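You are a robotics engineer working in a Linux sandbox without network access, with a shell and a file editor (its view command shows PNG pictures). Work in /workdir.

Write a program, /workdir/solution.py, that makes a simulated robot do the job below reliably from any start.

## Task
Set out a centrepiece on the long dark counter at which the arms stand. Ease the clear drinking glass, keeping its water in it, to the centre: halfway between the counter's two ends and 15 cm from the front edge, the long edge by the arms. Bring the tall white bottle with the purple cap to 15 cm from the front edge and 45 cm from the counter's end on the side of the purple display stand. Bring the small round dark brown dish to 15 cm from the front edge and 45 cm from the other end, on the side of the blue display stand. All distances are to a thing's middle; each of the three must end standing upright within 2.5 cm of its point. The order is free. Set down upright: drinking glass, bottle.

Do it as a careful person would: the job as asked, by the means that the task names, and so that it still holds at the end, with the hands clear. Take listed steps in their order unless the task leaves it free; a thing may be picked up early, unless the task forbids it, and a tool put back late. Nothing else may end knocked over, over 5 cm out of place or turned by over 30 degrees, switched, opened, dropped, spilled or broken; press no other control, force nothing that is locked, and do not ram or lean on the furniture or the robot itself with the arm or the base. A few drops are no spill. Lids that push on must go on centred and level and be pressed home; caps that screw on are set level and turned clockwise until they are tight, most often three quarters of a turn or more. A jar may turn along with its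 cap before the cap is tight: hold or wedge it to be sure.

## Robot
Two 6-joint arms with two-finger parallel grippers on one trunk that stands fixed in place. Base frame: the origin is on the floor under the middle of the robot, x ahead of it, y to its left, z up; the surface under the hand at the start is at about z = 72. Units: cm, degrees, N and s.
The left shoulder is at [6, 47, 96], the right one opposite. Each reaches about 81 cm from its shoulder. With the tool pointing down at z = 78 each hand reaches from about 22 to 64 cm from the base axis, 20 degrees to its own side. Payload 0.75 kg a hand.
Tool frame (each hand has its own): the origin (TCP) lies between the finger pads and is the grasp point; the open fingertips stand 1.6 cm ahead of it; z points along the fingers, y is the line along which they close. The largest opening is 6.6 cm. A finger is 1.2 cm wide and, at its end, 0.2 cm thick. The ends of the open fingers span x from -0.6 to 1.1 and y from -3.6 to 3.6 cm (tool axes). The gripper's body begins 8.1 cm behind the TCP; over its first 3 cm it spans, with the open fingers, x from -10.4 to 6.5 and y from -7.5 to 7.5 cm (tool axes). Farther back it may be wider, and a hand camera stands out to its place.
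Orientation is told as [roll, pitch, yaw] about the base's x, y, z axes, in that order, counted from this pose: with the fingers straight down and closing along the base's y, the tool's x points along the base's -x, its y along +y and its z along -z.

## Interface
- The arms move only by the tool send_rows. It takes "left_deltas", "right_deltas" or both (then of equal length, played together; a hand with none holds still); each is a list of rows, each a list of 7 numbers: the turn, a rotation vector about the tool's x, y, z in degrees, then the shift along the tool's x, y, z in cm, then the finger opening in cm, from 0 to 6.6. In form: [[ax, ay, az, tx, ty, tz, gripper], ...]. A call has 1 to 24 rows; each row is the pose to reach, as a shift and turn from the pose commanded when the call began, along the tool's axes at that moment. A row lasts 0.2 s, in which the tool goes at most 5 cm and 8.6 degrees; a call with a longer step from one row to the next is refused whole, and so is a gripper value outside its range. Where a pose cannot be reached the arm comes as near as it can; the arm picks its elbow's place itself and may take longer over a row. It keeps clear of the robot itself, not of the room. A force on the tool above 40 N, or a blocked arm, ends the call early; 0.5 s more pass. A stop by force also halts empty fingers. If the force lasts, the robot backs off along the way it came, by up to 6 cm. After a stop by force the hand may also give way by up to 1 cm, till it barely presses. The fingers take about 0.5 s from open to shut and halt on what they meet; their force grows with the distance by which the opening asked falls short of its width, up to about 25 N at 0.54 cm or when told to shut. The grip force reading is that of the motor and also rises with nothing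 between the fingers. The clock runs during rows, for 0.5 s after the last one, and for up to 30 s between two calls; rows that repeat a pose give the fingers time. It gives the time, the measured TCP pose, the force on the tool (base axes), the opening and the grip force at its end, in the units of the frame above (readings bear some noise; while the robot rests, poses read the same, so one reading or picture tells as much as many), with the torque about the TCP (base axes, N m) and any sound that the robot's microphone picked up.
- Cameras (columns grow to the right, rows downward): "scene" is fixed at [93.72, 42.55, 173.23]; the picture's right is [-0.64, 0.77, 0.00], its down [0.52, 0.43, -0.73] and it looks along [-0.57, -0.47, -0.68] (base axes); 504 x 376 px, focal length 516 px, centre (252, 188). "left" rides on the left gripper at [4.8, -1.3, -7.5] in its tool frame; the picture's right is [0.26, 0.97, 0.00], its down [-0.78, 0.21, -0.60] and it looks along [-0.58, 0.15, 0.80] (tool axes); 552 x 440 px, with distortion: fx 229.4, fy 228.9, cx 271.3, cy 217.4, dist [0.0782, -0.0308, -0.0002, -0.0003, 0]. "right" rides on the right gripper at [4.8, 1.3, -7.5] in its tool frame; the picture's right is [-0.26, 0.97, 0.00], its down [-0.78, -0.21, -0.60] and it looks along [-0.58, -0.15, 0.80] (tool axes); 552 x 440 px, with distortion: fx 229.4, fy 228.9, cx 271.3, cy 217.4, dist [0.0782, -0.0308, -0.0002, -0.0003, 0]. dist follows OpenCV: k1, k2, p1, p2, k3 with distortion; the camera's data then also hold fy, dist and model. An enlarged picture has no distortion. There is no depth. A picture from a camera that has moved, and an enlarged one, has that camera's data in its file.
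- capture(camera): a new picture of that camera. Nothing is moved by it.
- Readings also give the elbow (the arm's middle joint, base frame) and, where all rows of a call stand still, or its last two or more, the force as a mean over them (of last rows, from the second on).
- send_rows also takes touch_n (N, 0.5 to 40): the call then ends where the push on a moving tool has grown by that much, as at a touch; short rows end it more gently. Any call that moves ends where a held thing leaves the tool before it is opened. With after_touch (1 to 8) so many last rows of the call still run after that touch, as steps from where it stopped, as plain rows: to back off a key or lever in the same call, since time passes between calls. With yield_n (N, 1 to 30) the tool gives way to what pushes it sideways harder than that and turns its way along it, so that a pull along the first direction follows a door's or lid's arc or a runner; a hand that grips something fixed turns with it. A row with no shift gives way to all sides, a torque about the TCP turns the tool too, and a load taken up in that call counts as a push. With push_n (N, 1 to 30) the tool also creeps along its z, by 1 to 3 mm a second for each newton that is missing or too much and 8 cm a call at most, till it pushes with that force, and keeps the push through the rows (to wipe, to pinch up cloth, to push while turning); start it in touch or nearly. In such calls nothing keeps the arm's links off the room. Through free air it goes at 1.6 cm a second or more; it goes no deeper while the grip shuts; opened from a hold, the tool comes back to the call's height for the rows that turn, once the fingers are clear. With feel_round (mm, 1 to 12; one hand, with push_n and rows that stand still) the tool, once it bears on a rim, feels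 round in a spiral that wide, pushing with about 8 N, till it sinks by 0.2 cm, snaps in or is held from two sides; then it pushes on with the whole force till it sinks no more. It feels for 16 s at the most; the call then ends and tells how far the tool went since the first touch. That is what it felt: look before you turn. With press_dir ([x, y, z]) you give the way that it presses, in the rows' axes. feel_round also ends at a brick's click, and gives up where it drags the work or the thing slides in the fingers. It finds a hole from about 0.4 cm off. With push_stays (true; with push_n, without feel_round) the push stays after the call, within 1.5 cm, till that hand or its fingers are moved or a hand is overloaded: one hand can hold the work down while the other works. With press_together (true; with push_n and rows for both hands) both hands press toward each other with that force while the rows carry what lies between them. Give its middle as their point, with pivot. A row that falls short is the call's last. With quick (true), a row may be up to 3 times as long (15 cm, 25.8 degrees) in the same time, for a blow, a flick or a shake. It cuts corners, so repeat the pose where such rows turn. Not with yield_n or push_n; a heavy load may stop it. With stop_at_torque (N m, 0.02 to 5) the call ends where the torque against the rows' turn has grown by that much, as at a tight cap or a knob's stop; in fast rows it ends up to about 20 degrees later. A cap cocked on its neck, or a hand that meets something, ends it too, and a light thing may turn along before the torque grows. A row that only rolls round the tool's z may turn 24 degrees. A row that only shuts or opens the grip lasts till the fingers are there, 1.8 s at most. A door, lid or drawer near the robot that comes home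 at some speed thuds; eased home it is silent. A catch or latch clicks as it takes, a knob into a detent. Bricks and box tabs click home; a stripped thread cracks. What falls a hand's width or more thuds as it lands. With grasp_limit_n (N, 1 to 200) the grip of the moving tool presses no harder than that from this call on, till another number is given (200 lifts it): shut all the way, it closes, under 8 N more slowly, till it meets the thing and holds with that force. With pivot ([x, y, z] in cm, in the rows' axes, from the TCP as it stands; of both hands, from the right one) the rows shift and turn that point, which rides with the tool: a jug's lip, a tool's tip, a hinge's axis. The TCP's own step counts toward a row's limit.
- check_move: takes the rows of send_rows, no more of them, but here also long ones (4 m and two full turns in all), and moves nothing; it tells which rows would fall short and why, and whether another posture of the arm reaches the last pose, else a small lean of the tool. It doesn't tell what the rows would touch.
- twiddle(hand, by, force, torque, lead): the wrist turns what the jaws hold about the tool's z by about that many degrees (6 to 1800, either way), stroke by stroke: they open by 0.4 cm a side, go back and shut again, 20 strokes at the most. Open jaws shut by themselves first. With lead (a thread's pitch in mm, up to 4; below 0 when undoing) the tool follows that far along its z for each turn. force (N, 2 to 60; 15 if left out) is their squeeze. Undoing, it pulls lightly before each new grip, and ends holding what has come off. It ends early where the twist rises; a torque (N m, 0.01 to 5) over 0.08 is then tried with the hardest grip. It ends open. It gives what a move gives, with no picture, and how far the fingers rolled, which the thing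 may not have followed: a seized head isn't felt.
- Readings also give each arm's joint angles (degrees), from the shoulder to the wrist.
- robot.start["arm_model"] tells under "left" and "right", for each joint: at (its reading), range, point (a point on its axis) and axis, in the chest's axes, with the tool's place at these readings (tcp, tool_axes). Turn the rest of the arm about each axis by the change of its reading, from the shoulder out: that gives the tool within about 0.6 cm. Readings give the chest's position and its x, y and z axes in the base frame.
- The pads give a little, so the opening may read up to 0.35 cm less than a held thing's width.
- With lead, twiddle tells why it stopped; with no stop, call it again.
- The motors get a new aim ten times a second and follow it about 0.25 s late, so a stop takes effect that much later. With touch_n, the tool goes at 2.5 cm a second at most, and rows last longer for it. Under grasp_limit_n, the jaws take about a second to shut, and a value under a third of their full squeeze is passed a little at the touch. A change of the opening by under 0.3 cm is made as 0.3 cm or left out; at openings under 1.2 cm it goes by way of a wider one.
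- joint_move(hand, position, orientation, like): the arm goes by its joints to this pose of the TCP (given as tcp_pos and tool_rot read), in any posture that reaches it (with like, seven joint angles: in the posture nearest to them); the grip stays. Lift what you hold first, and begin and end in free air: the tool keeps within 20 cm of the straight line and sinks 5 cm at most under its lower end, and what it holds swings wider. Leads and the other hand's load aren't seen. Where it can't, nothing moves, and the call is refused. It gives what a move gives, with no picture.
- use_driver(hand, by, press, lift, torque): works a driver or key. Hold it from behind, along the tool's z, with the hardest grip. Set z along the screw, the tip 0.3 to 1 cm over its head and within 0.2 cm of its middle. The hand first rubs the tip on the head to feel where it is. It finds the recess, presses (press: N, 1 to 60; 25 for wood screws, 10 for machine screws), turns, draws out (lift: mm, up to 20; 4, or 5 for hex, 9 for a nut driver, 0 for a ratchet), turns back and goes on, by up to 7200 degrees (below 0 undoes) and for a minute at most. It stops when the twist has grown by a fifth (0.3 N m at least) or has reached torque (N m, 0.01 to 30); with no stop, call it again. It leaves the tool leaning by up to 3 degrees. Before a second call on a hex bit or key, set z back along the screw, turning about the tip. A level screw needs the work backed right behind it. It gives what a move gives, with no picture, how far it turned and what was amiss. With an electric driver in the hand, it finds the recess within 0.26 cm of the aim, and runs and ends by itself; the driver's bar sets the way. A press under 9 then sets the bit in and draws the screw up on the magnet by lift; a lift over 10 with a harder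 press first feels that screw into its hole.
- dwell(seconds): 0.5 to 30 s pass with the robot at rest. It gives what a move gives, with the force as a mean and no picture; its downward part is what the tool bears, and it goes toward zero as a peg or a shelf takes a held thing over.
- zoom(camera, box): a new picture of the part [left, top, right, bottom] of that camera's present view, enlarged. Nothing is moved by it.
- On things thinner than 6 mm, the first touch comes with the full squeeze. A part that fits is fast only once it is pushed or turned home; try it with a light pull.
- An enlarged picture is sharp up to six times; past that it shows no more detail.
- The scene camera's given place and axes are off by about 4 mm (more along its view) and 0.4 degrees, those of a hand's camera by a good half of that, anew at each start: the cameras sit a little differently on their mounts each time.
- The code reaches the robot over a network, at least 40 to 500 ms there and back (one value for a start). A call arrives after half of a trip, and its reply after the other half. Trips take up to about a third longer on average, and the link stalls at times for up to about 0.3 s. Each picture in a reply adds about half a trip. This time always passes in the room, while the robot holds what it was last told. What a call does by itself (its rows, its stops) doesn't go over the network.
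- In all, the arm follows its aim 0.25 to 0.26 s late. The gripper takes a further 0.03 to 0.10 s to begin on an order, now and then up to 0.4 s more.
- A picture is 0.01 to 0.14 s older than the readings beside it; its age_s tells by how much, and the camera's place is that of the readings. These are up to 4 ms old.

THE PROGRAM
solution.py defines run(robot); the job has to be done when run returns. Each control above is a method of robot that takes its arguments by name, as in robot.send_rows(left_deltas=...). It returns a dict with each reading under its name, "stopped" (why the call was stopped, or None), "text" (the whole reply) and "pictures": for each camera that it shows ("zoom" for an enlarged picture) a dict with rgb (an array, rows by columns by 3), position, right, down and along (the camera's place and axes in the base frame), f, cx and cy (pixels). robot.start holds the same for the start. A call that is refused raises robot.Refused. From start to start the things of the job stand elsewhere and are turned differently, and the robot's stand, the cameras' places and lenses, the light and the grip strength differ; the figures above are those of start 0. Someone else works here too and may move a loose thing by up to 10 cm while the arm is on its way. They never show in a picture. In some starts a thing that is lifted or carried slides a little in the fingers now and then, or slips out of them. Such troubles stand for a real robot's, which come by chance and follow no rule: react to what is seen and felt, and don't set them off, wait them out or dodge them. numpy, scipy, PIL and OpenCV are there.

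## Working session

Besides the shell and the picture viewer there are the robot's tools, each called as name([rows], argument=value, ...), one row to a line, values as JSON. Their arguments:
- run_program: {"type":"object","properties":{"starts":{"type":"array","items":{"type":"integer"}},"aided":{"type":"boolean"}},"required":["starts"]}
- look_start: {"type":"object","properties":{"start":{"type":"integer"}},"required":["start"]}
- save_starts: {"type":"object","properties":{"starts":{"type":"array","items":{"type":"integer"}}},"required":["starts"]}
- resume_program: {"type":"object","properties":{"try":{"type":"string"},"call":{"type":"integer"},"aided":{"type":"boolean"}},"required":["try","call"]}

Start 0 reads:
time_s: 0.0
left_tcp_pos: [28.99, 0.04, 102.97]
left_tool_rot: [0.8, 0.3, -0.1]
left_force: [0.3, -0.5, 0.6]
left_torque: [-0.04, -0.04, -0.02]
left_finger_gap: 6.6
left_grasp_force: 0.1
left_joint angles: [63.9, 39.0, 0.0, 36.9, 0.0, 105.1, 63.8]
left_elbow: [16.31, 25.89, 115.6]
right_tcp_pos: [30.39, -42.03, 99.15]
right_tool_rot: [-0.2, 0.4, 0.1]
right_force: [0.4, 0.9, -0.2]
right_torque: [0.04, -0.03, -0.02]
right_finger_gap: 6.6
right_grasp_force: 0.0
right_joint angles: [11.6, -18.9, 0.0, 122.7, -0.1, 76.6, 11.5]
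right_elbow: [2.0, -47.8, 126.31]
chest position: [0.02, -0.01, 96.01]
chest axes: [[1.0, -0.0002, 0.0], [0.0002, 1.0, 0.0], [0.0, 0.0, 1.0]]
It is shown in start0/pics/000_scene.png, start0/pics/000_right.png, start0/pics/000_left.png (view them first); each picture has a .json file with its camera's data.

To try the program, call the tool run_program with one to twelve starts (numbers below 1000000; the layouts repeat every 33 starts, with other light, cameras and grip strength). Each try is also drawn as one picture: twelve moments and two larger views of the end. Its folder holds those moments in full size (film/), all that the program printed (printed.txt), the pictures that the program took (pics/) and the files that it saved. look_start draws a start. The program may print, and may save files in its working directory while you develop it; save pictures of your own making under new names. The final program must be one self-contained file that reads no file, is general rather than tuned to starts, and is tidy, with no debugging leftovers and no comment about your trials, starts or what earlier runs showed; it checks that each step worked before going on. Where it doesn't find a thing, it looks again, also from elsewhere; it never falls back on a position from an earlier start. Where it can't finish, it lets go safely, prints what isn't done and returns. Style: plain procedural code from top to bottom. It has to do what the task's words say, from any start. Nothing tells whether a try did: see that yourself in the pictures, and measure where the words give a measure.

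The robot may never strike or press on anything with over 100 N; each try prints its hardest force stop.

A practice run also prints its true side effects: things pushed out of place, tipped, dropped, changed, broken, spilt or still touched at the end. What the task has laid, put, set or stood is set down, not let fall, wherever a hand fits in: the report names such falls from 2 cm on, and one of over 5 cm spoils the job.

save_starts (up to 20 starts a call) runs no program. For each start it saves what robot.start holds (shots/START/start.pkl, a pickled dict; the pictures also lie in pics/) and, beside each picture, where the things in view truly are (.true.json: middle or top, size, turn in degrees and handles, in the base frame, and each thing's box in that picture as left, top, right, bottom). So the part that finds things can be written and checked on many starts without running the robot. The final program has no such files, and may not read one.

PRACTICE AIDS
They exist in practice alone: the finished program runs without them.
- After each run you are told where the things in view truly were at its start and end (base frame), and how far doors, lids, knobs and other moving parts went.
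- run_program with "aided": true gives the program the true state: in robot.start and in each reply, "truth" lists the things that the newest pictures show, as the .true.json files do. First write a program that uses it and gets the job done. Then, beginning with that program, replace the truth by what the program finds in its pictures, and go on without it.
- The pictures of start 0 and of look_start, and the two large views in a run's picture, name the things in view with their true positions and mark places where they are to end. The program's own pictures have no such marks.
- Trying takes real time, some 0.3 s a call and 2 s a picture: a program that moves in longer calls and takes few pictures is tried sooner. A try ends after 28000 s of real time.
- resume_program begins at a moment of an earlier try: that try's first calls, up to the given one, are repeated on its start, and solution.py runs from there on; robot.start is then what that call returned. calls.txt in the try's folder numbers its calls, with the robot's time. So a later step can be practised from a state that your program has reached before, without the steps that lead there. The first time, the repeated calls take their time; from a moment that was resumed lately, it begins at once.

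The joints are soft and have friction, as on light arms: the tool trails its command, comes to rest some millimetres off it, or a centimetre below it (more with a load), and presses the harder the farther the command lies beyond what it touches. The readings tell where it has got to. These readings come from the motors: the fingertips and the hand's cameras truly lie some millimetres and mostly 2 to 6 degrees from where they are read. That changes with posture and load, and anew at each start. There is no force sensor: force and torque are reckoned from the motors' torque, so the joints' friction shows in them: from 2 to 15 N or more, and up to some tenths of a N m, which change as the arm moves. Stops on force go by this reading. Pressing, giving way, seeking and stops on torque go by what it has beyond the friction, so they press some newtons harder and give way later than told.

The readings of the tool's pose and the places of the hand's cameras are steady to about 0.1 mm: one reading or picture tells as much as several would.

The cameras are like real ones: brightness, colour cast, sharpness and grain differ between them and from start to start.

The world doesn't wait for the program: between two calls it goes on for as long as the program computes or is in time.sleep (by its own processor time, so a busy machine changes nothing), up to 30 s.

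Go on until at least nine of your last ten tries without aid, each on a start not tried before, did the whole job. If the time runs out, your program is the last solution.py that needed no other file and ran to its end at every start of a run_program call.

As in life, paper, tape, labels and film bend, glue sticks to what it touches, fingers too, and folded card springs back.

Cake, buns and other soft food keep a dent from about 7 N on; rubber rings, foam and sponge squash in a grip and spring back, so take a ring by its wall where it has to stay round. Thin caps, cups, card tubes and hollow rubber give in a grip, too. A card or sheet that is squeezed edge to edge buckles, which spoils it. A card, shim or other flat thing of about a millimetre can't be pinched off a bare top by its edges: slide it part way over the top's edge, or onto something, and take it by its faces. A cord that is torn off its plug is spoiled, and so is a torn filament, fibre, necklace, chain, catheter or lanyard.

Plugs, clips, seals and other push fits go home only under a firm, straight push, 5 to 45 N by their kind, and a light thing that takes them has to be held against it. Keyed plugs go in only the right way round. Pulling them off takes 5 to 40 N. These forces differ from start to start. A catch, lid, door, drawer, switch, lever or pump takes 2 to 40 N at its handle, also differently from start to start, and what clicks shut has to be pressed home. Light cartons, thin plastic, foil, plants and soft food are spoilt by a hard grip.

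```bash
cd /workdir; ls -laR . | head -50; cat start0/pics/*.json; nproc; free -g; python3 -c "import cv2, scipy, numpy, sys; print(cv2.__version__, scipy.__version__, numpy.__version__, sys.version)"; pip list 2>/dev/null
```

```text
.:
total 16
drwxr-xr-x  4 agent agent 4096 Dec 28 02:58 .
drwxr-xr-x 22 root  root  4096 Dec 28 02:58 ..
drwxr-xr-x  2 agent agent 4096 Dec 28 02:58 pics
drwxr-xr-x  3 agent agent 4096 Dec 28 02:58 start0

./pics:
total 8
drwxr-xr-x 2 agent agent 4096 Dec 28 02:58 .
drwxr-xr-x 4 agent agent 4096 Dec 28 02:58 ..

./start0:
total 12
drwxr-xr-x 3 agent agent 4096 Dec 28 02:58 .
drwxr-xr-x 4 agent agent 4096 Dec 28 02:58 ..
drwxr-xr-x 2 agent agent 4096 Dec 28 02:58 pics

./start0/pics:
total 940
drwxr-xr-x 2 agent agent   4096 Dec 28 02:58 .
drwxr-xr-x 3 agent agent   4096 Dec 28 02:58 ..
-rw-r--r-- 1 agent agent    276 Jan  1  1970 000_left.json
-rw-r--r-- 1 agent agent 333517 Jan  1  1970 000_left.png
-rw-r--r-- 1 agent agent    277 Jan  1  1970 000_right.json
-rw-r--r-- 1 agent agent 300775 Jan  1  1970 000_right.png
-rw-r--r-- 1 agent agent    194 Jan  1  1970 000_scene.json
-rw-r--r-- 1 agent agent 302151 Jan  1  1970 000_scene.png
{"position": [24.21, -1.28, 110.47], "right": [-0.2548, 0.9668, 0.0153], "down": [0.7789, 0.1958, 0.5956], "along": [0.5729, 0.1637, -0.8031], "f": 229.4, "cx": 271.3, "cy": 217.4, "fy": 228.9, "dist": [0.0782, -0.0308, -0.0002, -0.0003, 0], "model": "radial", "age_s": 0.109}{"position": [25.71, -40.75, 106.61], "right": [0.254, 0.9672, -0.0045], "down": [0.7795, -0.2019, 0.593], "along": [0.5727, -0.1541, -0.8052], "f": 229.4, "cx": 271.3, "cy": 217.4, "fy": 228.9, "dist": [0.0782, -0.0308, -0.0002, -0.0003, 0], "model": "radial", "age_s": 0.101}{"position": [93.72, 42.55, 173.23], "right": [-0.6387, 0.7695,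 0.0], "down": [0.5218, 0.4331, -0.7349], "along": [-0.5655, -0.4694, -0.6782], "f": 516.5, "cx": 252.0, "cy": 188.0, "age_s": 0.1}2
               total        used        free      shared  buff/cache   available
Mem:               3           0           3           0           0           3
Swap:              0           0           0
4.12.0 1.16.1 2.3.5 3.13.15 (main, Aug  5 2026, 12:25:43) [GCC 15.3.0]
```

View /workdir/start0/pics/000_scene.png

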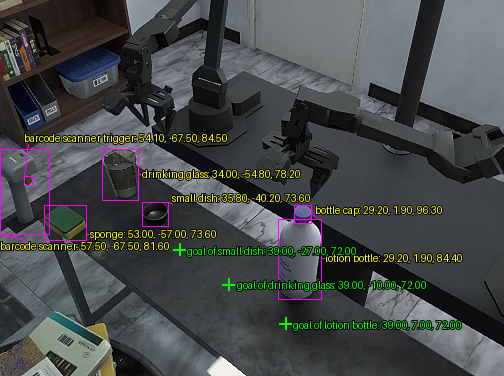

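View /workdir/start0/pics/000_left.png

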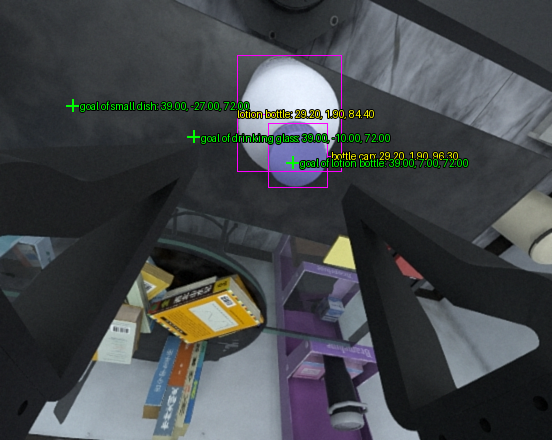

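View /workdir/start0/pics/000_right.png

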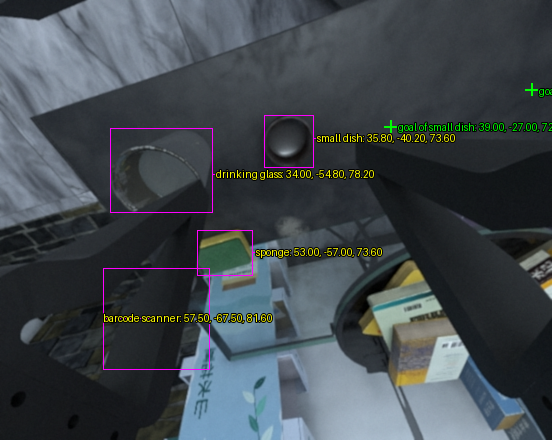

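save_starts(starts=[0,1,2,3,4,5,6,7,8,9,10,11,12,13,14,15,16,17,18,19])

```text
shots/0: start.pkl, pics/000_scene.true.json, pics/000_right.true.json, pics/000_left.true.json
shots/1: start.pkl, pics/000_scene.true.json, pics/000_right.true.json, pics/000_left.true.json
shots/2: start.pkl, pics/000_scene.true.json, pics/000_right.true.json, pics/000_left.true.json
shots/3: start.pkl, pics/000_scene.true.json, pics/000_right.true.json, pics/000_left.true.json
shots/4: start.pkl, pics/000_scene.true.json, pics/000_right.true.json, pics/000_left.true.json
shots/5: start.pkl, pics/000_scene.true.json, pics/000_right.true.json, pics/000_left.true.json
shots/6: start.pkl, pics/000_scene.true.json, pics/000_right.true.json, pics/000_left.true.json
shots/7: start.pkl, pics/000_scene.true.json, pics/000_right.true.json, pics/000_left.true.json
shots/8: start.pkl, pics/000_scene.true.json, pics/000_right.true.json, pics/000_left.true.json
shots/9: start.pkl, pics/000_scene.true.json, pics/000_right.true.json, pics/000_left.true.json
shots/10: start.pkl, pics/000_scene.true.json, pics/000_right.true.json, pics/000_left.true.json
shots/11: start.pkl, pics/000_scene.true.json, pics/000_right.true.json, pics/000_left.true.json
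shots/12: start.pkl, pics/000_scene.true.json, pics/000_right.true.json, pics/000_left.true.json
shots/13: start.pkl, pics/000_scene.true.json, pics/000_right.true.json, pics/000_left.true.json
shots/14: start.pkl, pics/000_scene.true.json, pics/000_right.true.json, pics/000_left.true.json
shots/15: start.pkl, pics/000_scene.true.json, pics/000_right.true.json, pics/000_left.true.json
shots/16: start.pkl, pics/000_scene.true.json, pics/000_right.true.json, pics/000_left.true.json
shots/17: start.pkl, pics/000_scene.true.json, pics/000_right.true.json, pics/000_left.true.json
shots/18: start.pkl, pics/000_scene.true.json, pics/000_right.true.json, pics/000_left.true.json
shots/19: start.pkl, pics/000_scene.true.json, pics/000_right.true.json, pics/000_left.true.json
```

```bash
cd /workdir; ls shots/0 shots/0/pics; cat shots/0/pics/*.true.json; python3 -c "
import pickle,pprint
s=pickle.load(open('shots/0/start.pkl','rb'))
for k,v in s.items():
    if k=='pictures':
        for c,p in v.items(): print(c,{a:(b if a!='rgb' else b.shape) for a,b in p.items()})
    else: print(k, ':', v)
"
```

```text
shots/0:
pics
start.pkl

shots/0/pics:
000_left.json
000_left.png
000_left.true.json
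000_right.json
000_right.png
000_right.true.json
000_scene.json
000_scene.png
000_scene.true.json
{"time_s": 0.0, "things": [{"name": "drinking glass", "centre": [34.0, -54.8, 78.2], "size": [9.2, 9.0, 12.5], "yaw": -102.0, "tilt": 0, "foot_top_z": [72.0, 84.5]}, {"name": "table top", "top": [59.7, -10.0, 72.0], "size": [123.0, 70.5], "yaw": -90.0}, {"name": "lotion bottle", "centre": [29.2, 1.9, 84.4], "size": [8.8, 8.8, 24.8], "yaw": 170.0, "tilt": 0, "foot_top_z": [72.0, 96.8], "box": [237, 55, 341, 171]}, {"name": "small dish", "centre": [35.8, -40.2, 73.6], "size": [6.8, 6.6, 3.3], "yaw": 27.0, "tilt": 0, "foot_top_z": [72.0, 75.3]}, {"name": "bottle cap", "centre": [29.2, 1.9, 96.3], "size": [3.6, 3.6, 1.6], "yaw": 170.0, "tilt": 0, "foot_top_z": [95.5, 97.1], "box": [268, 123, 327, 187]}, {"name": "sponge", "centre": [53.0, -57.0, 73.6], "corners": [[56.2, -61.3, 72.3], [55.7, -52.4, 72.3], [49.8, -52.7, 72.3], [50.2, -61.6, 74.9]], "top_z": 75.2}, {"name": "barcode scanner trigger", "centre": [54.1, -67.5, 84.5], "handles": [[53.3, -67.5, 84.0]], "moves": "turns", "axis": [0.0, -1.0, 0.0], "pivot": [54.7, -67.5, 86.4], "now": -0.0, "shut_open": [0.0, 12.0]}, {"name": "barcode scanner", "centre": [57.5, -67.5, 81.6], "size": [6.6, 11.5, 19.3], "yaw": -90.0, "tilt": 0, "foot_top_z": [72.0, 91.3], "handles": [[57.8, -67.5, 79.5]]}]}{"time_s": 0.0, "things": [{"name": "drinking glass", "centre": [34.0, -54.8, 78.2], "size": [9.2, 9.0, 12.5], "yaw": -102.0, "tilt": 0, "foot_top_z": [72.0, 84.5], "box": [110, 128, 212, 212]}, {"name": "table top", "top": [59.7, -10.0, 72.0], "size": [123.0, 70.5], "yaw": -90.0}, {"name": "lotion bottle", "centre": [29.2, 1.9, 84.4], "size": [8.8, 8.8, 24.8], "yaw": 170.0, "tilt": 0, "foot_top_z": [72.0, 96.8]}, {"name": "small dish", "centre":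 [35.8, -40.2, 73.6], "size": [6.8, 6.6, 3.3], "yaw": 27.0, "tilt": 0, "foot_top_z": [72.0, 75.3], "box": [264, 115, 313, 167]}, {"name": "bottle cap", "centre": [29.2, 1.9, 96.3], "size": [3.6, 3.6, 1.6], "yaw": 170.0, "tilt": 0, "foot_top_z": [95.5, 97.1]}, {"name": "sponge", "centre": [53.0, -57.0, 73.6], "corners": [[56.2, -61.3, 72.3], [55.7, -52.4, 72.3], [49.8, -52.7, 72.3], [50.2, -61.6, 74.9]], "top_z": 75.2, "box": [197, 230, 252, 275]}, {"name": "barcode scanner trigger", "centre": [54.1, -67.5, 84.5], "handles": [[53.3, -67.5, 84.0]], "moves": "turns", "axis": [0.0, -1.0, 0.0], "pivot": [54.7, -67.5, 86.4], "now": -0.0, "shut_open": [0.0, 12.0]}, {"name": "barcode scanner", "centre": [57.5, -67.5, 81.6], "size": [6.6, 11.5, 19.3], "yaw": -90.0, "tilt": 0, "foot_top_z": [72.0, 91.3], "handles": [[57.8, -67.5, 79.5]], "box": [103, 268, 209, 369]}]}{"time_s": 0.0, "things": [{"name": "drinking glass", "centre": [34.0, -54.8, 78.2], "size": [9.2, 9.0, 12.5], "yaw": -102.0, "tilt": 0, "foot_top_z": [72.0, 84.5], "box": [102, 149, 138, 200]}, {"name": "table top", "top": [59.7, -10.0, 72.0], "size": [123.0, 70.5], "yaw": -90.0}, {"name": "lotion bottle", "centre": [29.2, 1.9, 84.4], "size": [8.8, 8.8, 24.8], "yaw": 170.0, "tilt": 0, "foot_top_z": [72.0, 96.8], "box": [278, 219, 321, 299]}, {"name": "small dish", "centre": [35.8, -40.2, 73.6], "size": [6.8, 6.6, 3.3], "yaw": 27.0, "tilt": 0, "foot_top_z": [72.0, 75.3], "box": [142, 202, 168, 226]}, {"name": "bottle cap", "centre": [29.2, 1.9, 96.3], "size": [3.6, 3.6, 1.6], "yaw": 170.0, "tilt": 0, "foot_top_z": [95.5, 97.1], "box": [294, 205, 311, 223]}, {"name": "sponge", "centre": [53.0, -57.0, 73.6], "corners": [[56.2, -61.3, 72.3], [55.7, -52.4, 72.3], [49.8, -52.7, 72.3], [50.2, -61.6, 74.9]], "top_z": 75.2, "box":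 [44, 205, 86, 240]}, {"name": "barcode scanner trigger", "centre": [54.1, -67.5, 84.5], "handles": [[53.3, -67.5, 84.0]], "moves": "turns", "axis": [0.0, -1.0, 0.0], "pivot": [54.7, -67.5, 86.4], "now": -0.0, "shut_open": [0.0, 12.0], "box": [24, 176, 32, 185]}, {"name": "barcode scanner", "centre": [57.5, -67.5, 81.6], "size": [6.6, 11.5, 19.3], "yaw": -90.0, "tilt": 0, "foot_top_z": [72.0, 91.3], "handles": [[57.8, -67.5, 79.5]], "box": [0, 149, 49, 234]}]}stopped : None
text : time_s: 0.0
left_tcp_pos: [28.99, 0.04, 102.97]
left_tool_rot: [0.8, 0.3, -0.1]
left_force: [0.3, -0.5, 0.6]
left_torque: [-0.04, -0.04, -0.02]
left_finger_gap: 6.6
left_grasp_force: 0.1
left_joint angles: [63.9, 39.0, 0.0, 36.9, 0.0, 105.1, 63.8]
left_elbow: [16.31, 25.89, 115.6]
right_tcp_pos: [30.39, -42.03, 99.15]
right_tool_rot: [-0.2, 0.4, 0.1]
right_force: [0.4, 0.9, -0.2]
right_torque: [0.04, -0.03, -0.02]
right_finger_gap: 6.6
right_grasp_force: 0.0
right_joint angles: [11.6, -18.9, 0.0, 122.7, -0.1, 76.6, 11.5]
right_elbow: [2.0, -47.8, 126.31]
chest position: [0.02, -0.01, 96.01]
chest axes: [[1.0, -0.0002, 0.0], [0.0002, 1.0, 0.0], [0.0, 0.0, 1.0]]
time_s : 0.0
left_tcp_pos : [28.99, 0.04, 102.97]
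left_tool_rot : [0.8, 0.3, -0.1]
left_force : [0.3, -0.5, 0.6]
left_torque : [-0.04, -0.04, -0.02]
left_finger_gap : 6.6
left_grasp_force : 0.1
left_joint angles : [63.9, 39.0, 0.0, 36.9, 0.0, 105.1, 63.8]
left_elbow : [16.31, 25.89, 115.6]
right_tcp_pos : [30.39, -42.03, 99.15]
right_tool_rot : [-0.2, 0.4, 0.1]
right_force : [0.4, 0.9, -0.2]
right_torque : [0.04, -0.03, -0.02]
right_finger_gap : 6.6
right_grasp_force : 0.0
right_joint angles : [11.6, -18.9, 0.0, 122.7, -0.1, 76.6, 11.5]
right_elbow : [2.0, -47.8, 126.31]
chest position : [0.02, -0.01, 96.01]
chest axes : [[1.0, -0.0002, 0.0], [0.0002, 1.0, 0.0], [0.0, 0.0, 1.0]]
scene {'position': array([ 93.72,  42.55, 173.23]), 'right': array([-0.6387,  0.7695,  0.    ]), 'down': array([ 0.5218,  0.4331, -0.7349]), 'along': array([-0.5655, -0.4694, -0.6782]), 'f': 516.5, 'cx': 252.0, 'cy': 188.0, 'age_s': 0.1, 'rgb': (376, 504, 3)}
right {'position': array([ 25.71, -40.75, 106.61]), 'right': array([ 0.254 ,  0.9672, -0.0045]), 'down': array([ 0.7795, -0.2019,  0.593 ]), 'along': array([ 0.5727, -0.1541, -0.8052]), 'f': 229.4, 'cx': 271.3, 'cy': 217.4, 'fy': 228.9, 'dist': array([ 0.0782, -0.0308, -0.0002, -0.0003,  0.    ]), 'model': 'radial', 'age_s': 0.101, 'rgb': (440, 552, 3)}
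left {'position': array([ 24.21,  -1.28, 110.47]), 'right': array([-0.2548,  0.9668,  0.0153]), 'down': array([0.7789, 0.1958, 0.5956]), 'along': array([ 0.5729,  0.1637, -0.8031]), 'f': 229.4, 'cx': 271.3, 'cy': 217.4, 'fy': 228.9, 'dist': array([ 0.0782, -0.0308, -0.0002, -0.0003,  0.    ]), 'model': 'radial', 'age_s': 0.109, 'rgb': (440, 552, 3)}
arm_model : {'left': {'at': [63.93, 38.95, 0.0, 36.86, -0.03, 105.06, 63.78], 'range': [[-175.0, 175.0], [-104.0, 70.0], [0.0, 0.0], [2.0, 178.0], [-175.0, 175.0], [-105.0, 126.0], [-175.0, 175.0]], 'point': [[6.0, 47.0, -4.81], [6.0, 47.0, 0.0], [6.0, 47.0, 0.0], [16.33, 25.9, 19.59], [24.85, 8.48, 24.49], [29.11, -0.22, 26.94], [29.04, -0.08, 16.47]], 'axis': [[0.0, 0.0, -1.0], [0.8982, 0.4395, 0.0], [0.0, 0.0, 0.0], [0.8982, 0.4395, 0.0], [-0.4261, 0.8708, -0.2452], [0.8982, 0.4396, 0.0004], [0.0063, -0.0138, 0.9999]], 'slides': [False, False, False, False, False, False, False], 'tcp': [28.99, 0.05, 6.97], 'tool_axes': [[-1.0, 0.0015, 0.0055], [0.0016, 0.9999, 0.0138], [-0.0055, 0.0138, -0.9999]]}, 'right': {'at': [11.64, -18.88, 0.0, 122.73, -0.13, 76.59, 11.53], 'range': [[-175.0, 175.0], [-104.0, 70.0], [0.0, 0.0], [2.0, 178.0], [-175.0, 175.0], [-105.0, 126.0], [-175.0, 175.0]], 'point': [[6.0, -47.0, -4.8], [6.0, -47.0, 0.0], [6.0, -47.0, 0.0], [2.01, -47.82, 30.31], [21.03, -43.9, 25.53], [30.54, -41.94, 23.14], [30.47, -41.98, 12.66]], 'axis': [[0.0, 0.0, 1.0], [-0.2018, 0.9794, 0.0], [0.0, 0.0, 0.0], [-0.2018, 0.9794, 0.0], [0.951, 0.1959, -0.2392], [-0.2023, 0.9793, -0.0022], [-0.0069, -0.0037, -1.0]], 'slides': [False, False, False, False, False, False, False], 'tcp': [30.41, -42.02, 3.16], 'tool_axes': [[-1.0, -0.0016, 0.0061], [-0.0016, 1.0, -0.0037], [-0.0061, -0.0037, -1.0]]}}
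```

```bash
cd /workdir; cat > mont.py <<'E'
import sys,cv2,numpy as np
def mont(files,cols,out,scale=1.0,labels=None):
    ims=[cv2.imread(f) if isinstance(f,str) else f for f in files]
    h=max(i.shape[0] for i in ims); w=max(i.shape[1] for i in ims)
    rows=(len(ims)+cols-1)//cols
    M=np.zeros((rows*h,cols*w,3),np.uint8)
    for k,i in enumerate(ims):
        i=i.copy()
        if labels: cv2.putText(i,str(labels[k]),(5,20),0,0.6,(0,255,255),2)
        M[k//cols*h:k//cols*h+i.shape[0],k%cols*w:k%cols*w+i.shape[1]]=i
    if scale!=1: M=cv2.resize(M,None,fx=scale,fy=scale,interpolation=cv2.INTER_AREA if scale<1 else cv2.INTER_CUBIC)
    cv2.imwrite(out,M)
E
mkdir -p v; python3 -c "
from mont import *
for a in (0,12):
    r=range(a,min(a+12,20))
    mont([f'shots/{i}/pics/000_scene.png' for i in r],4,f'v/sc{a}.png',labels=list(r))
"
```

```text
(no output)
```

View /workdir/v/sc0.png

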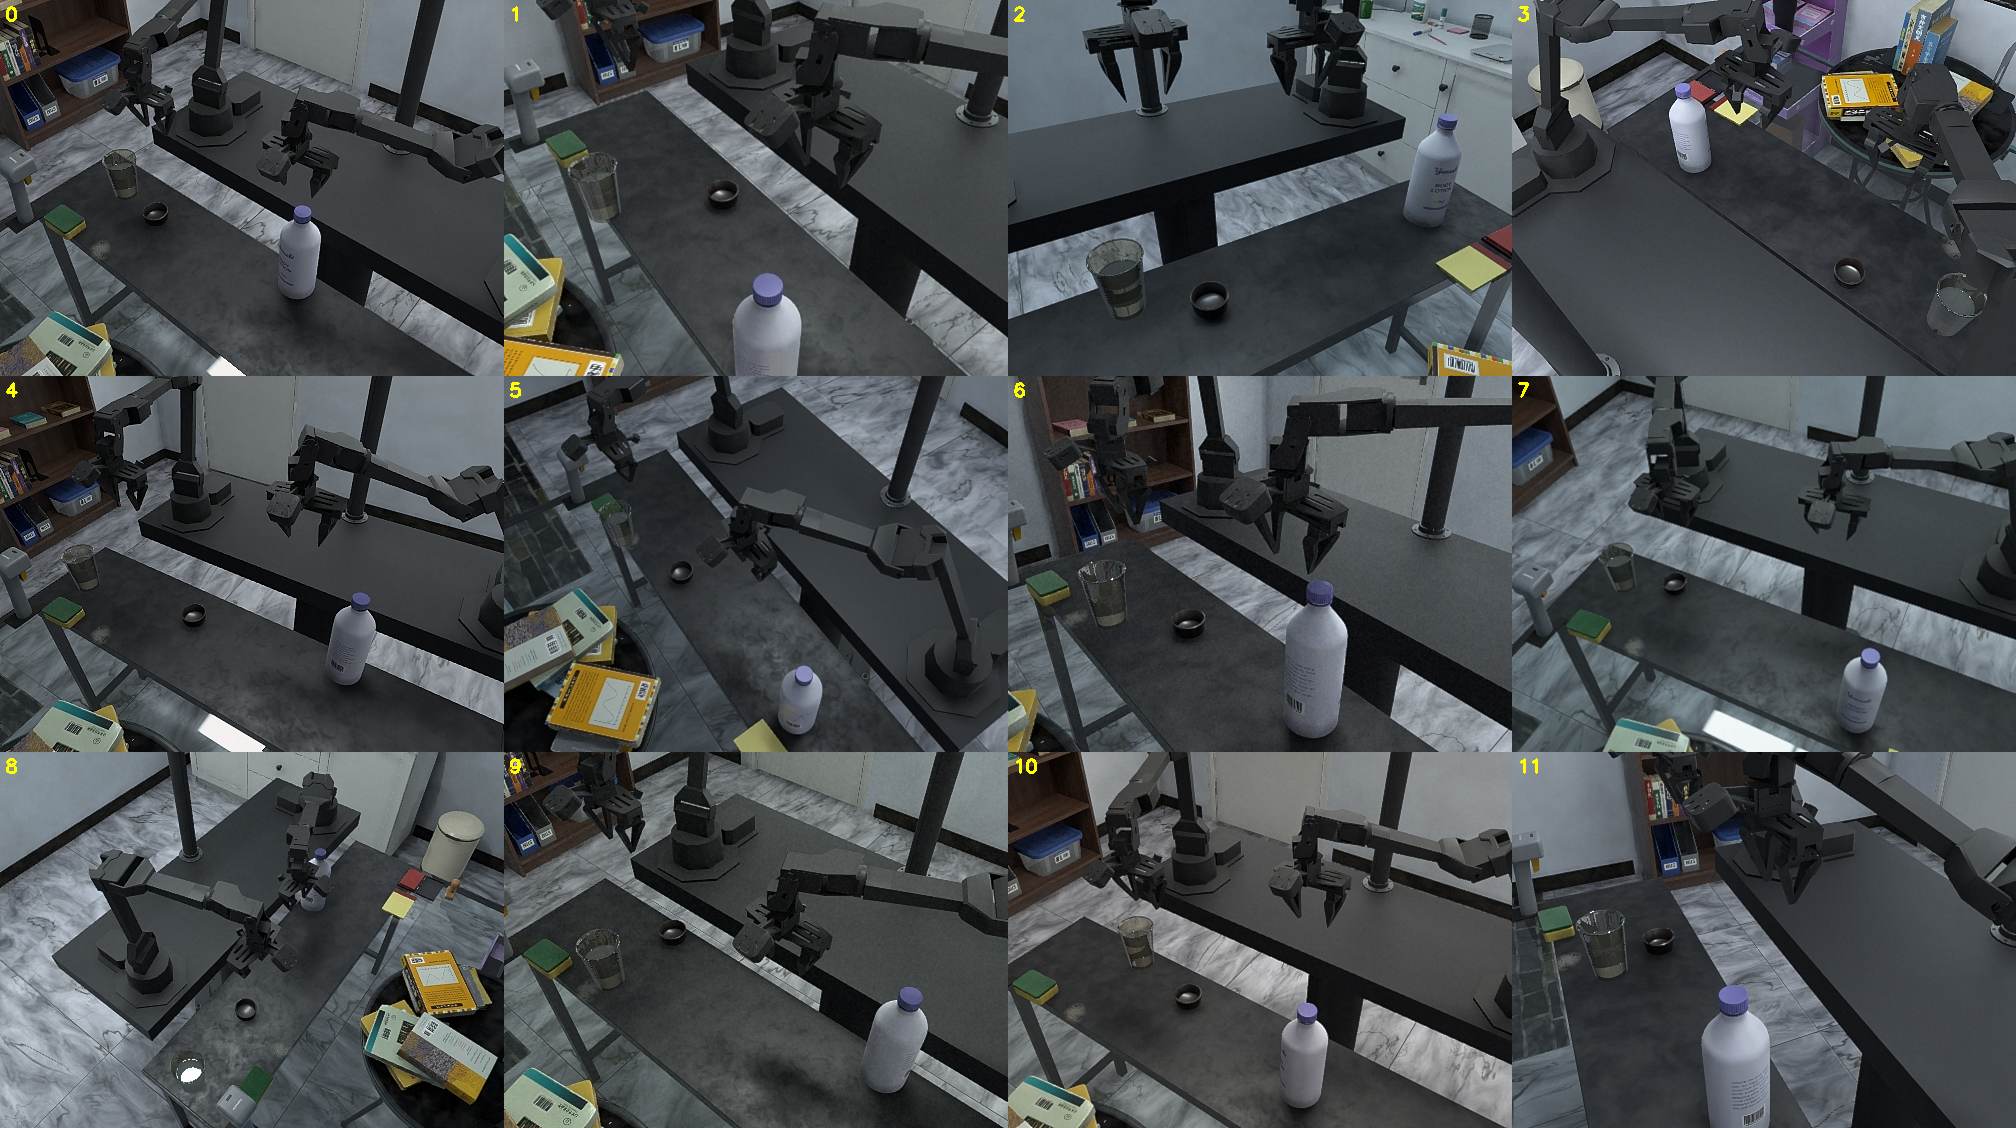

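View /workdir/v/sc12.png

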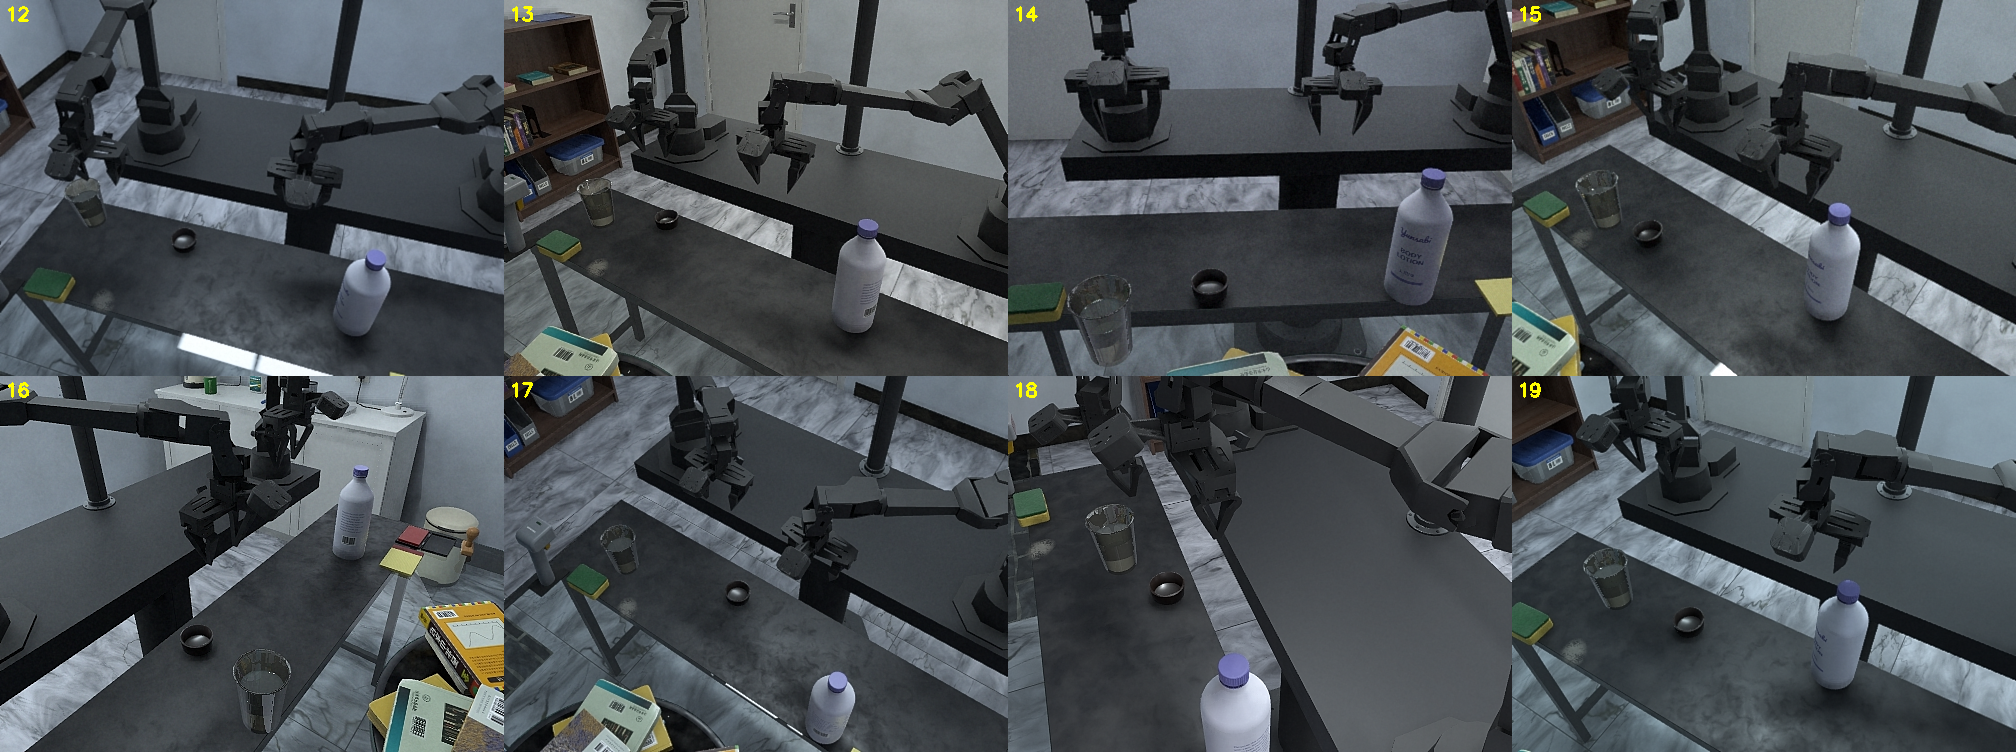

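```bash
cd /workdir; cat > tt.py <<'E'
import json,pickle,sys,glob
def truth(i):
    d={}
    for f in glob.glob(f'shots/{i}/pics/000_*.true.json'):
        for t in json.load(open(f))['things']: d[t['name']]=t
    return d
if __name__=='__main__':
  for i in sorted(int(x.split('/')[1]) for x in glob.glob('shots/*')):
    d=truth(i); s=pickle.load(open(f'shots/{i}/start.pkl','rb'))
    print(i,'table',d['table top']['top'],d['table top']['size'],d['table top']['yaw'],'L',s['left_tcp_pos'],'R',s['right_tcp_pos'], 'cam',s['pictures']['scene']['position'],s['pictures']['scene']['f'])
    print('    ',' | '.join(f"{k} {v['centre']} {v.get('size','')}" for k,v in d.items() if k not in('table top','bottle cap','barcode scanner trigger') and 'centre' in v))
E
python3 tt.py
```

```text
0 table [59.7, -10.0, 72.0] [123.0, 70.5] -90.0 L [28.99, 0.04, 102.97] R [30.39, -42.03, 99.15] cam [ 93.72  42.55 173.23] 516.5
     drinking glass [34.0, -54.8, 78.2] [9.2, 9.0, 12.5] | lotion bottle [29.2, 1.9, 84.4] [8.8, 8.8, 24.8] | small dish [35.8, -40.2, 73.6] [6.8, 6.6, 3.3] | sponge [53.0, -57.0, 73.6]  | barcode scanner [57.5, -67.5, 81.6] [6.6, 11.5, 19.3]
1 table [59.7, -10.0, 72.0] [123.0, 70.5] -90.0 L [34.48, 8.16, 101.83] R [43.29, -36.36, 102.62] cam [ 73.76  46.11 144.67] 501.6
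     drinking glass [54.3, -33.1, 78.2] [9.2, 9.0, 12.5] | lotion bottle [50.5, 17.1, 84.4] [8.8, 8.8, 24.8] | small dish [32.7, -21.2, 73.6] [6.8, 6.6, 3.3] | sponge [53.0, -57.0, 73.6]  | barcode scanner [57.5, -67.5, 81.6] [6.6, 11.5, 19.3] | slip pad [54.8, 30.0, 72.4] [8.5, 12.5, 0.8]
2 table [64.7, 0.0, 72.0] [123.0, 70.5] -90.0 L [31.6, 16.1, 105.22] R [26.58, -11.7, 107.43] cam [ 94.91 -27.66 133.06] 428.4
     drinking glass [36.6, -23.4, 78.2] [9.2, 9.0, 12.5] | lotion bottle [42.8, 43.6, 84.4] [8.8, 8.8, 24.8] | small dish [44.0, -10.3, 73.6] [6.8, 6.6, 3.3]
3 table [59.8, 0.0, 72.0] [123.0, 70.5] -90.0 L [28.04, 7.51, 105.86] R [37.44, -18.63, 100.91] cam [-20.76 -37.99 162.38] 451.8
     drinking glass [33.9, -39.7, 78.2] [9.2, 9.0, 12.5] | lotion bottle [32.1, 32.9, 84.4] [8.8, 8.8, 24.8] | small dish [29.6, -18.9, 73.6] [6.8, 6.6, 3.3] | sponge [53.0, -47.0, 73.6] 
4 table [59.7, -10.0, 72.0] [123.0, 70.5] -90.0 L [28.92, 2.2, 107.36] R [33.52, -43.11, 103.74] cam [ 87.98  26.07 152.2 ] 378.9
     drinking glass [40.5, -61.7, 78.2] [9.2, 9.0, 12.5] | lotion bottle [29.5, 16.9, 84.4] [8.8, 8.8, 24.8] | small dish [35.3, -24.6, 73.6] [6.8, 6.6, 3.3] | sponge [53.0, -57.0, 73.6]  | barcode scanner [57.5, -67.5, 81.6] [6.6, 11.5, 19.3]
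5 table [54.7, -5.0, 72.0] [123.0, 70.5] -90.0 L [34.49, 7.78, 102.0] R [44.89, -34.62, 102.54] cam [ 70.32  61.61 193.84] 516.5
     drinking glass [48.8, -39.9, 78.2] [9.2, 9.0, 12.5] | lotion bottle [38.6, 32.5, 84.4] [8.8, 8.8, 24.8] | small dish [41.1, -18.2, 73.6] [6.8, 6.6, 3.3] | sponge [48.0, -52.0, 73.6]  | barcode scanner [52.5, -62.5, 81.6] [6.6, 11.5, 19.3] | slip pad [49.8, 35.0, 72.4] [8.5, 12.5, 0.8] | back half of the business basics paperback [76.7, -16.5, 77.7]  | back half of the hundred years paperback [74.9, -16.3, 75.3] 
6 table [59.8, -5.0, 72.0] [123.0, 70.5] -90.0 L [34.48, 8.08, 99.16] R [43.43, -25.29, 98.64] cam [ 75.89  49.36 130.93] 464.7
     drinking glass [46.8, -32.5, 78.2] [9.2, 9.0, 12.5] | lotion bottle [34.2, 13.7, 84.4] [8.8, 8.8, 24.8] | small dish [36.3, -18.5, 73.6] [6.8, 6.6, 3.3] | sponge [53.0, -52.0, 73.6]  | barcode scanner [57.5, -62.5, 81.6] [6.6, 11.5, 19.3] | slip pad [54.8, 35.0, 72.4] [8.5, 12.5, 0.8] | back half of the hundred years paperback [79.9, -16.3, 75.3]  | back half of the business basics paperback [81.7, -16.5, 77.7]  | hundred years paperback [79.9, -16.3, 74.0] [15.9, 22.5, 1.2]
7 table [64.7, 0.0, 72.0] [123.0, 70.5] -90.0 L [28.26, 6.69, 104.34] R [38.93, -28.73, 102.99] cam [111.17  29.89 183.59] 516.5
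     drinking glass [40.8, -48.3, 78.2] [9.2, 9.0, 12.5] | lotion bottle [51.3, 24.2, 84.4] [8.8, 8.8, 24.8] | small dish [36.0, -34.3, 73.6] [6.8, 6.6, 3.3] | sponge [58.0, -47.0, 73.6]  | barcode scanner [62.5, -57.5, 81.6] [6.6, 11.5, 19.3]
8 table [54.8, -5.0, 72.0] [123.0, 70.5] -90.0 L [28.66, -3.92, 94.65] R [36.3, -37.27, 104.63] cam [ 71.89 -85.06 193.43] 436.5
     drinking glass [33.1, -61.0, 78.2] [9.2, 9.0, 12.5] | lotion bottle [23.9, 15.9, 84.4] [8.8, 8.8, 24.8] | small dish [31.8, -35.0, 73.6] [6.8, 6.6, 3.3] | barcode scanner [52.5, -62.5, 81.6] [6.6, 11.5, 19.3] | sponge [48.0, -52.0, 73.6] 
9 table [54.7, -10.0, 72.0] [123.0, 70.5] -90.0 L [28.83, -1.98, 94.74] R [31.18, -41.51, 104.75] cam [ 75.17  29.48 158.62] 484.9
     drinking glass [42.3, -41.6, 78.2] [9.2, 9.0, 12.5] | lotion bottle [23.6, 18.5, 84.4] [8.8, 8.8, 24.8] | small dish [23.7, -40.0, 73.6] [6.8, 6.6, 3.3] | sponge [48.0, -57.0, 73.6]  | barcode scanner [52.5, -67.5, 81.6] [6.6, 11.5, 19.3] | slip pad [49.8, 30.0, 72.4] [8.5, 12.5, 0.8]
10 table [64.7, -10.0, 72.0] [123.0, 70.5] -90.0 L [28.71, 4.25, 105.22] R [40.12, -31.63, 100.21] cam [104.09  42.83 166.53] 516.5
     drinking glass [34.5, -43.1, 78.2] [9.2, 9.0, 12.5] | lotion bottle [45.4, 13.7, 84.4] [8.8, 8.8, 24.8] | small dish [38.9, -22.6, 73.6] [6.8, 6.6, 3.3] | sponge [58.0, -57.0, 73.6]  | barcode scanner [62.5, -67.5, 81.6] [6.6, 11.5, 19.3]
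11 table [64.7, -10.0, 72.0] [123.0, 70.5] -90.0 L [29.02, 0.64, 105.92] R [31.8, -33.81, 106.07] cam [ 55.16  53.96 138.29] 516.5
     drinking glass [49.5, -35.6, 78.2] [9.2, 9.0, 12.5] | lotion bottle [38.7, 9.0, 84.4] [8.8, 8.8, 24.8] | small dish [38.2, -39.5, 73.6] [6.8, 6.6, 3.3]
12 table [59.8, -10.0, 72.0] [123.0, 70.5] -90.0 L [28.96, -1.61, 94.8] R [37.03, -45.02, 98.26] cam [ 87.12   3.58 158.88] 393.8
     drinking glass [30.5, -58.7, 78.2] [9.2, 9.0, 12.5] | lotion bottle [40.6, 14.7, 84.4] [8.8, 8.8, 24.8] | small dish [31.8, -30.7, 73.6] [6.8, 6.6, 3.3] | sponge [53.0, -57.0, 73.6]  | barcode scanner [57.5, -67.5, 81.6] [6.6, 11.5, 19.3]
13 table [59.8, -5.0, 72.0] [123.0, 70.5] -90.0 L [35.35, 2.43, 99.92] R [32.84, -32.86, 98.09] cam [ 94.36  34.08 140.63] 394.9
     drinking glass [38.5, -52.3, 78.2] [9.2, 9.0, 12.5] | lotion bottle [34.7, 21.8, 84.4] [8.8, 8.8, 24.8] | small dish [30.0, -35.1, 73.6] [6.8, 6.6, 3.3] | sponge [53.0, -52.0, 73.6]  | barcode scanner [57.5, -62.5, 81.6] [6.6, 11.5, 19.3]
14 table [59.7, -10.0, 72.0] [123.0, 70.5] -90.0 L [28.95, 0.21, 94.84] R [44.56, -38.63, 102.14] cam [116.44 -21.72 135.89] 486.3
     drinking glass [62.8, -41.9, 78.2] [9.2, 9.0, 12.5] | lotion bottle [51.7, 10.4, 84.4] [8.8, 8.8, 24.8] | small dish [50.8, -26.3, 73.6] [6.8, 6.6, 3.3] | sponge [53.0, -57.0, 73.6]  | barcode scanner [57.5, -67.5, 81.6] [6.6, 11.5, 19.3]
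15 table [59.7, -10.0, 72.0] [123.0, 70.5] -90.0 L [35.24, 3.56, 100.21] R [34.67, -29.64, 100.18] cam [ 80.74  34.21 144.34] 427.6
     drinking glass [45.2, -43.1, 78.2] [9.2, 9.0, 12.5] | lotion bottle [31.9, 11.0, 84.4] [8.8, 8.8, 24.8] | small dish [42.9, -30.4, 73.6] [6.8, 6.6, 3.3] | sponge [53.0, -57.0, 73.6]  | slip pad [54.8, 30.0, 72.4] [8.5, 12.5, 0.8]
16 table [59.7, 0.0, 72.0] [123.0, 70.5] -90.0 L [33.19, 12.37, 104.69] R [38.69, -15.77, 98.18] cam [ 75.87 -58.79 133.49] 404.2
     drinking glass [51.8, -23.2, 78.2] [9.2, 9.0, 12.5] | lotion bottle [41.0, 35.2, 84.4] [8.8, 8.8, 24.8] | small dish [31.3, -17.1, 73.6] [6.8, 6.6, 3.3] | sponge [53.0, -47.0, 73.6] 
17 table [59.7, 0.0, 72.0] [123.0, 70.5] -90.0 L [33.93, 10.34, 103.88] R [31.09, -16.85, 105.49] cam [ 92.26  36.09 189.58] 516.5
     drinking glass [42.2, -43.1, 78.2] [9.2, 9.0, 12.5] | lotion bottle [49.9, 25.7, 84.4] [8.8, 8.8, 24.8] | small dish [33.0, -11.1, 73.6] [6.8, 6.6, 3.3]
18 table [59.7, 0.0, 72.0] [123.0, 70.5] -90.0 L [26.46, 11.89, 107.49] R [33.14, -12.5, 98.62] cam [ 38.76  60.38 146.43] 516.5
     drinking glass [37.1, -22.1, 78.2] [9.2, 9.0, 12.5] | lotion bottle [28.7, 27.4, 84.4] [8.8, 8.8, 24.8] | small dish [30.0, -10.0, 73.6] [6.8, 6.6, 3.3]
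19 table [59.8, -10.0, 72.0] [123.0, 70.5] -90.0 L [28.96, -0.98, 100.03] R [28.64, -33.86, 106.13] cam [ 77.93  17.53 149.19] 433.3
     drinking glass [36.9, -45.2, 78.2] [9.2, 9.0, 12.5] | lotion bottle [29.6, 5.8, 84.4] [8.8, 8.8, 24.8] | small dish [35.2, -25.8, 73.6] [6.8, 6.6, 3.3]
```

```bash
cd /workdir; python3 -c "
from mont import *
r=[1,2,5,8,14,16]
mont([f'shots/{i}/pics/000_{c}.png' for c in ('right','left') for i in r[:3]]+[f'shots/{i}/pics/000_{c}.png' for c in ('right','left') for i in r[3:]],3,'v/h.png',labels=r[:3]*2+r[3:]*2)
"
```

```text
(no output)
```

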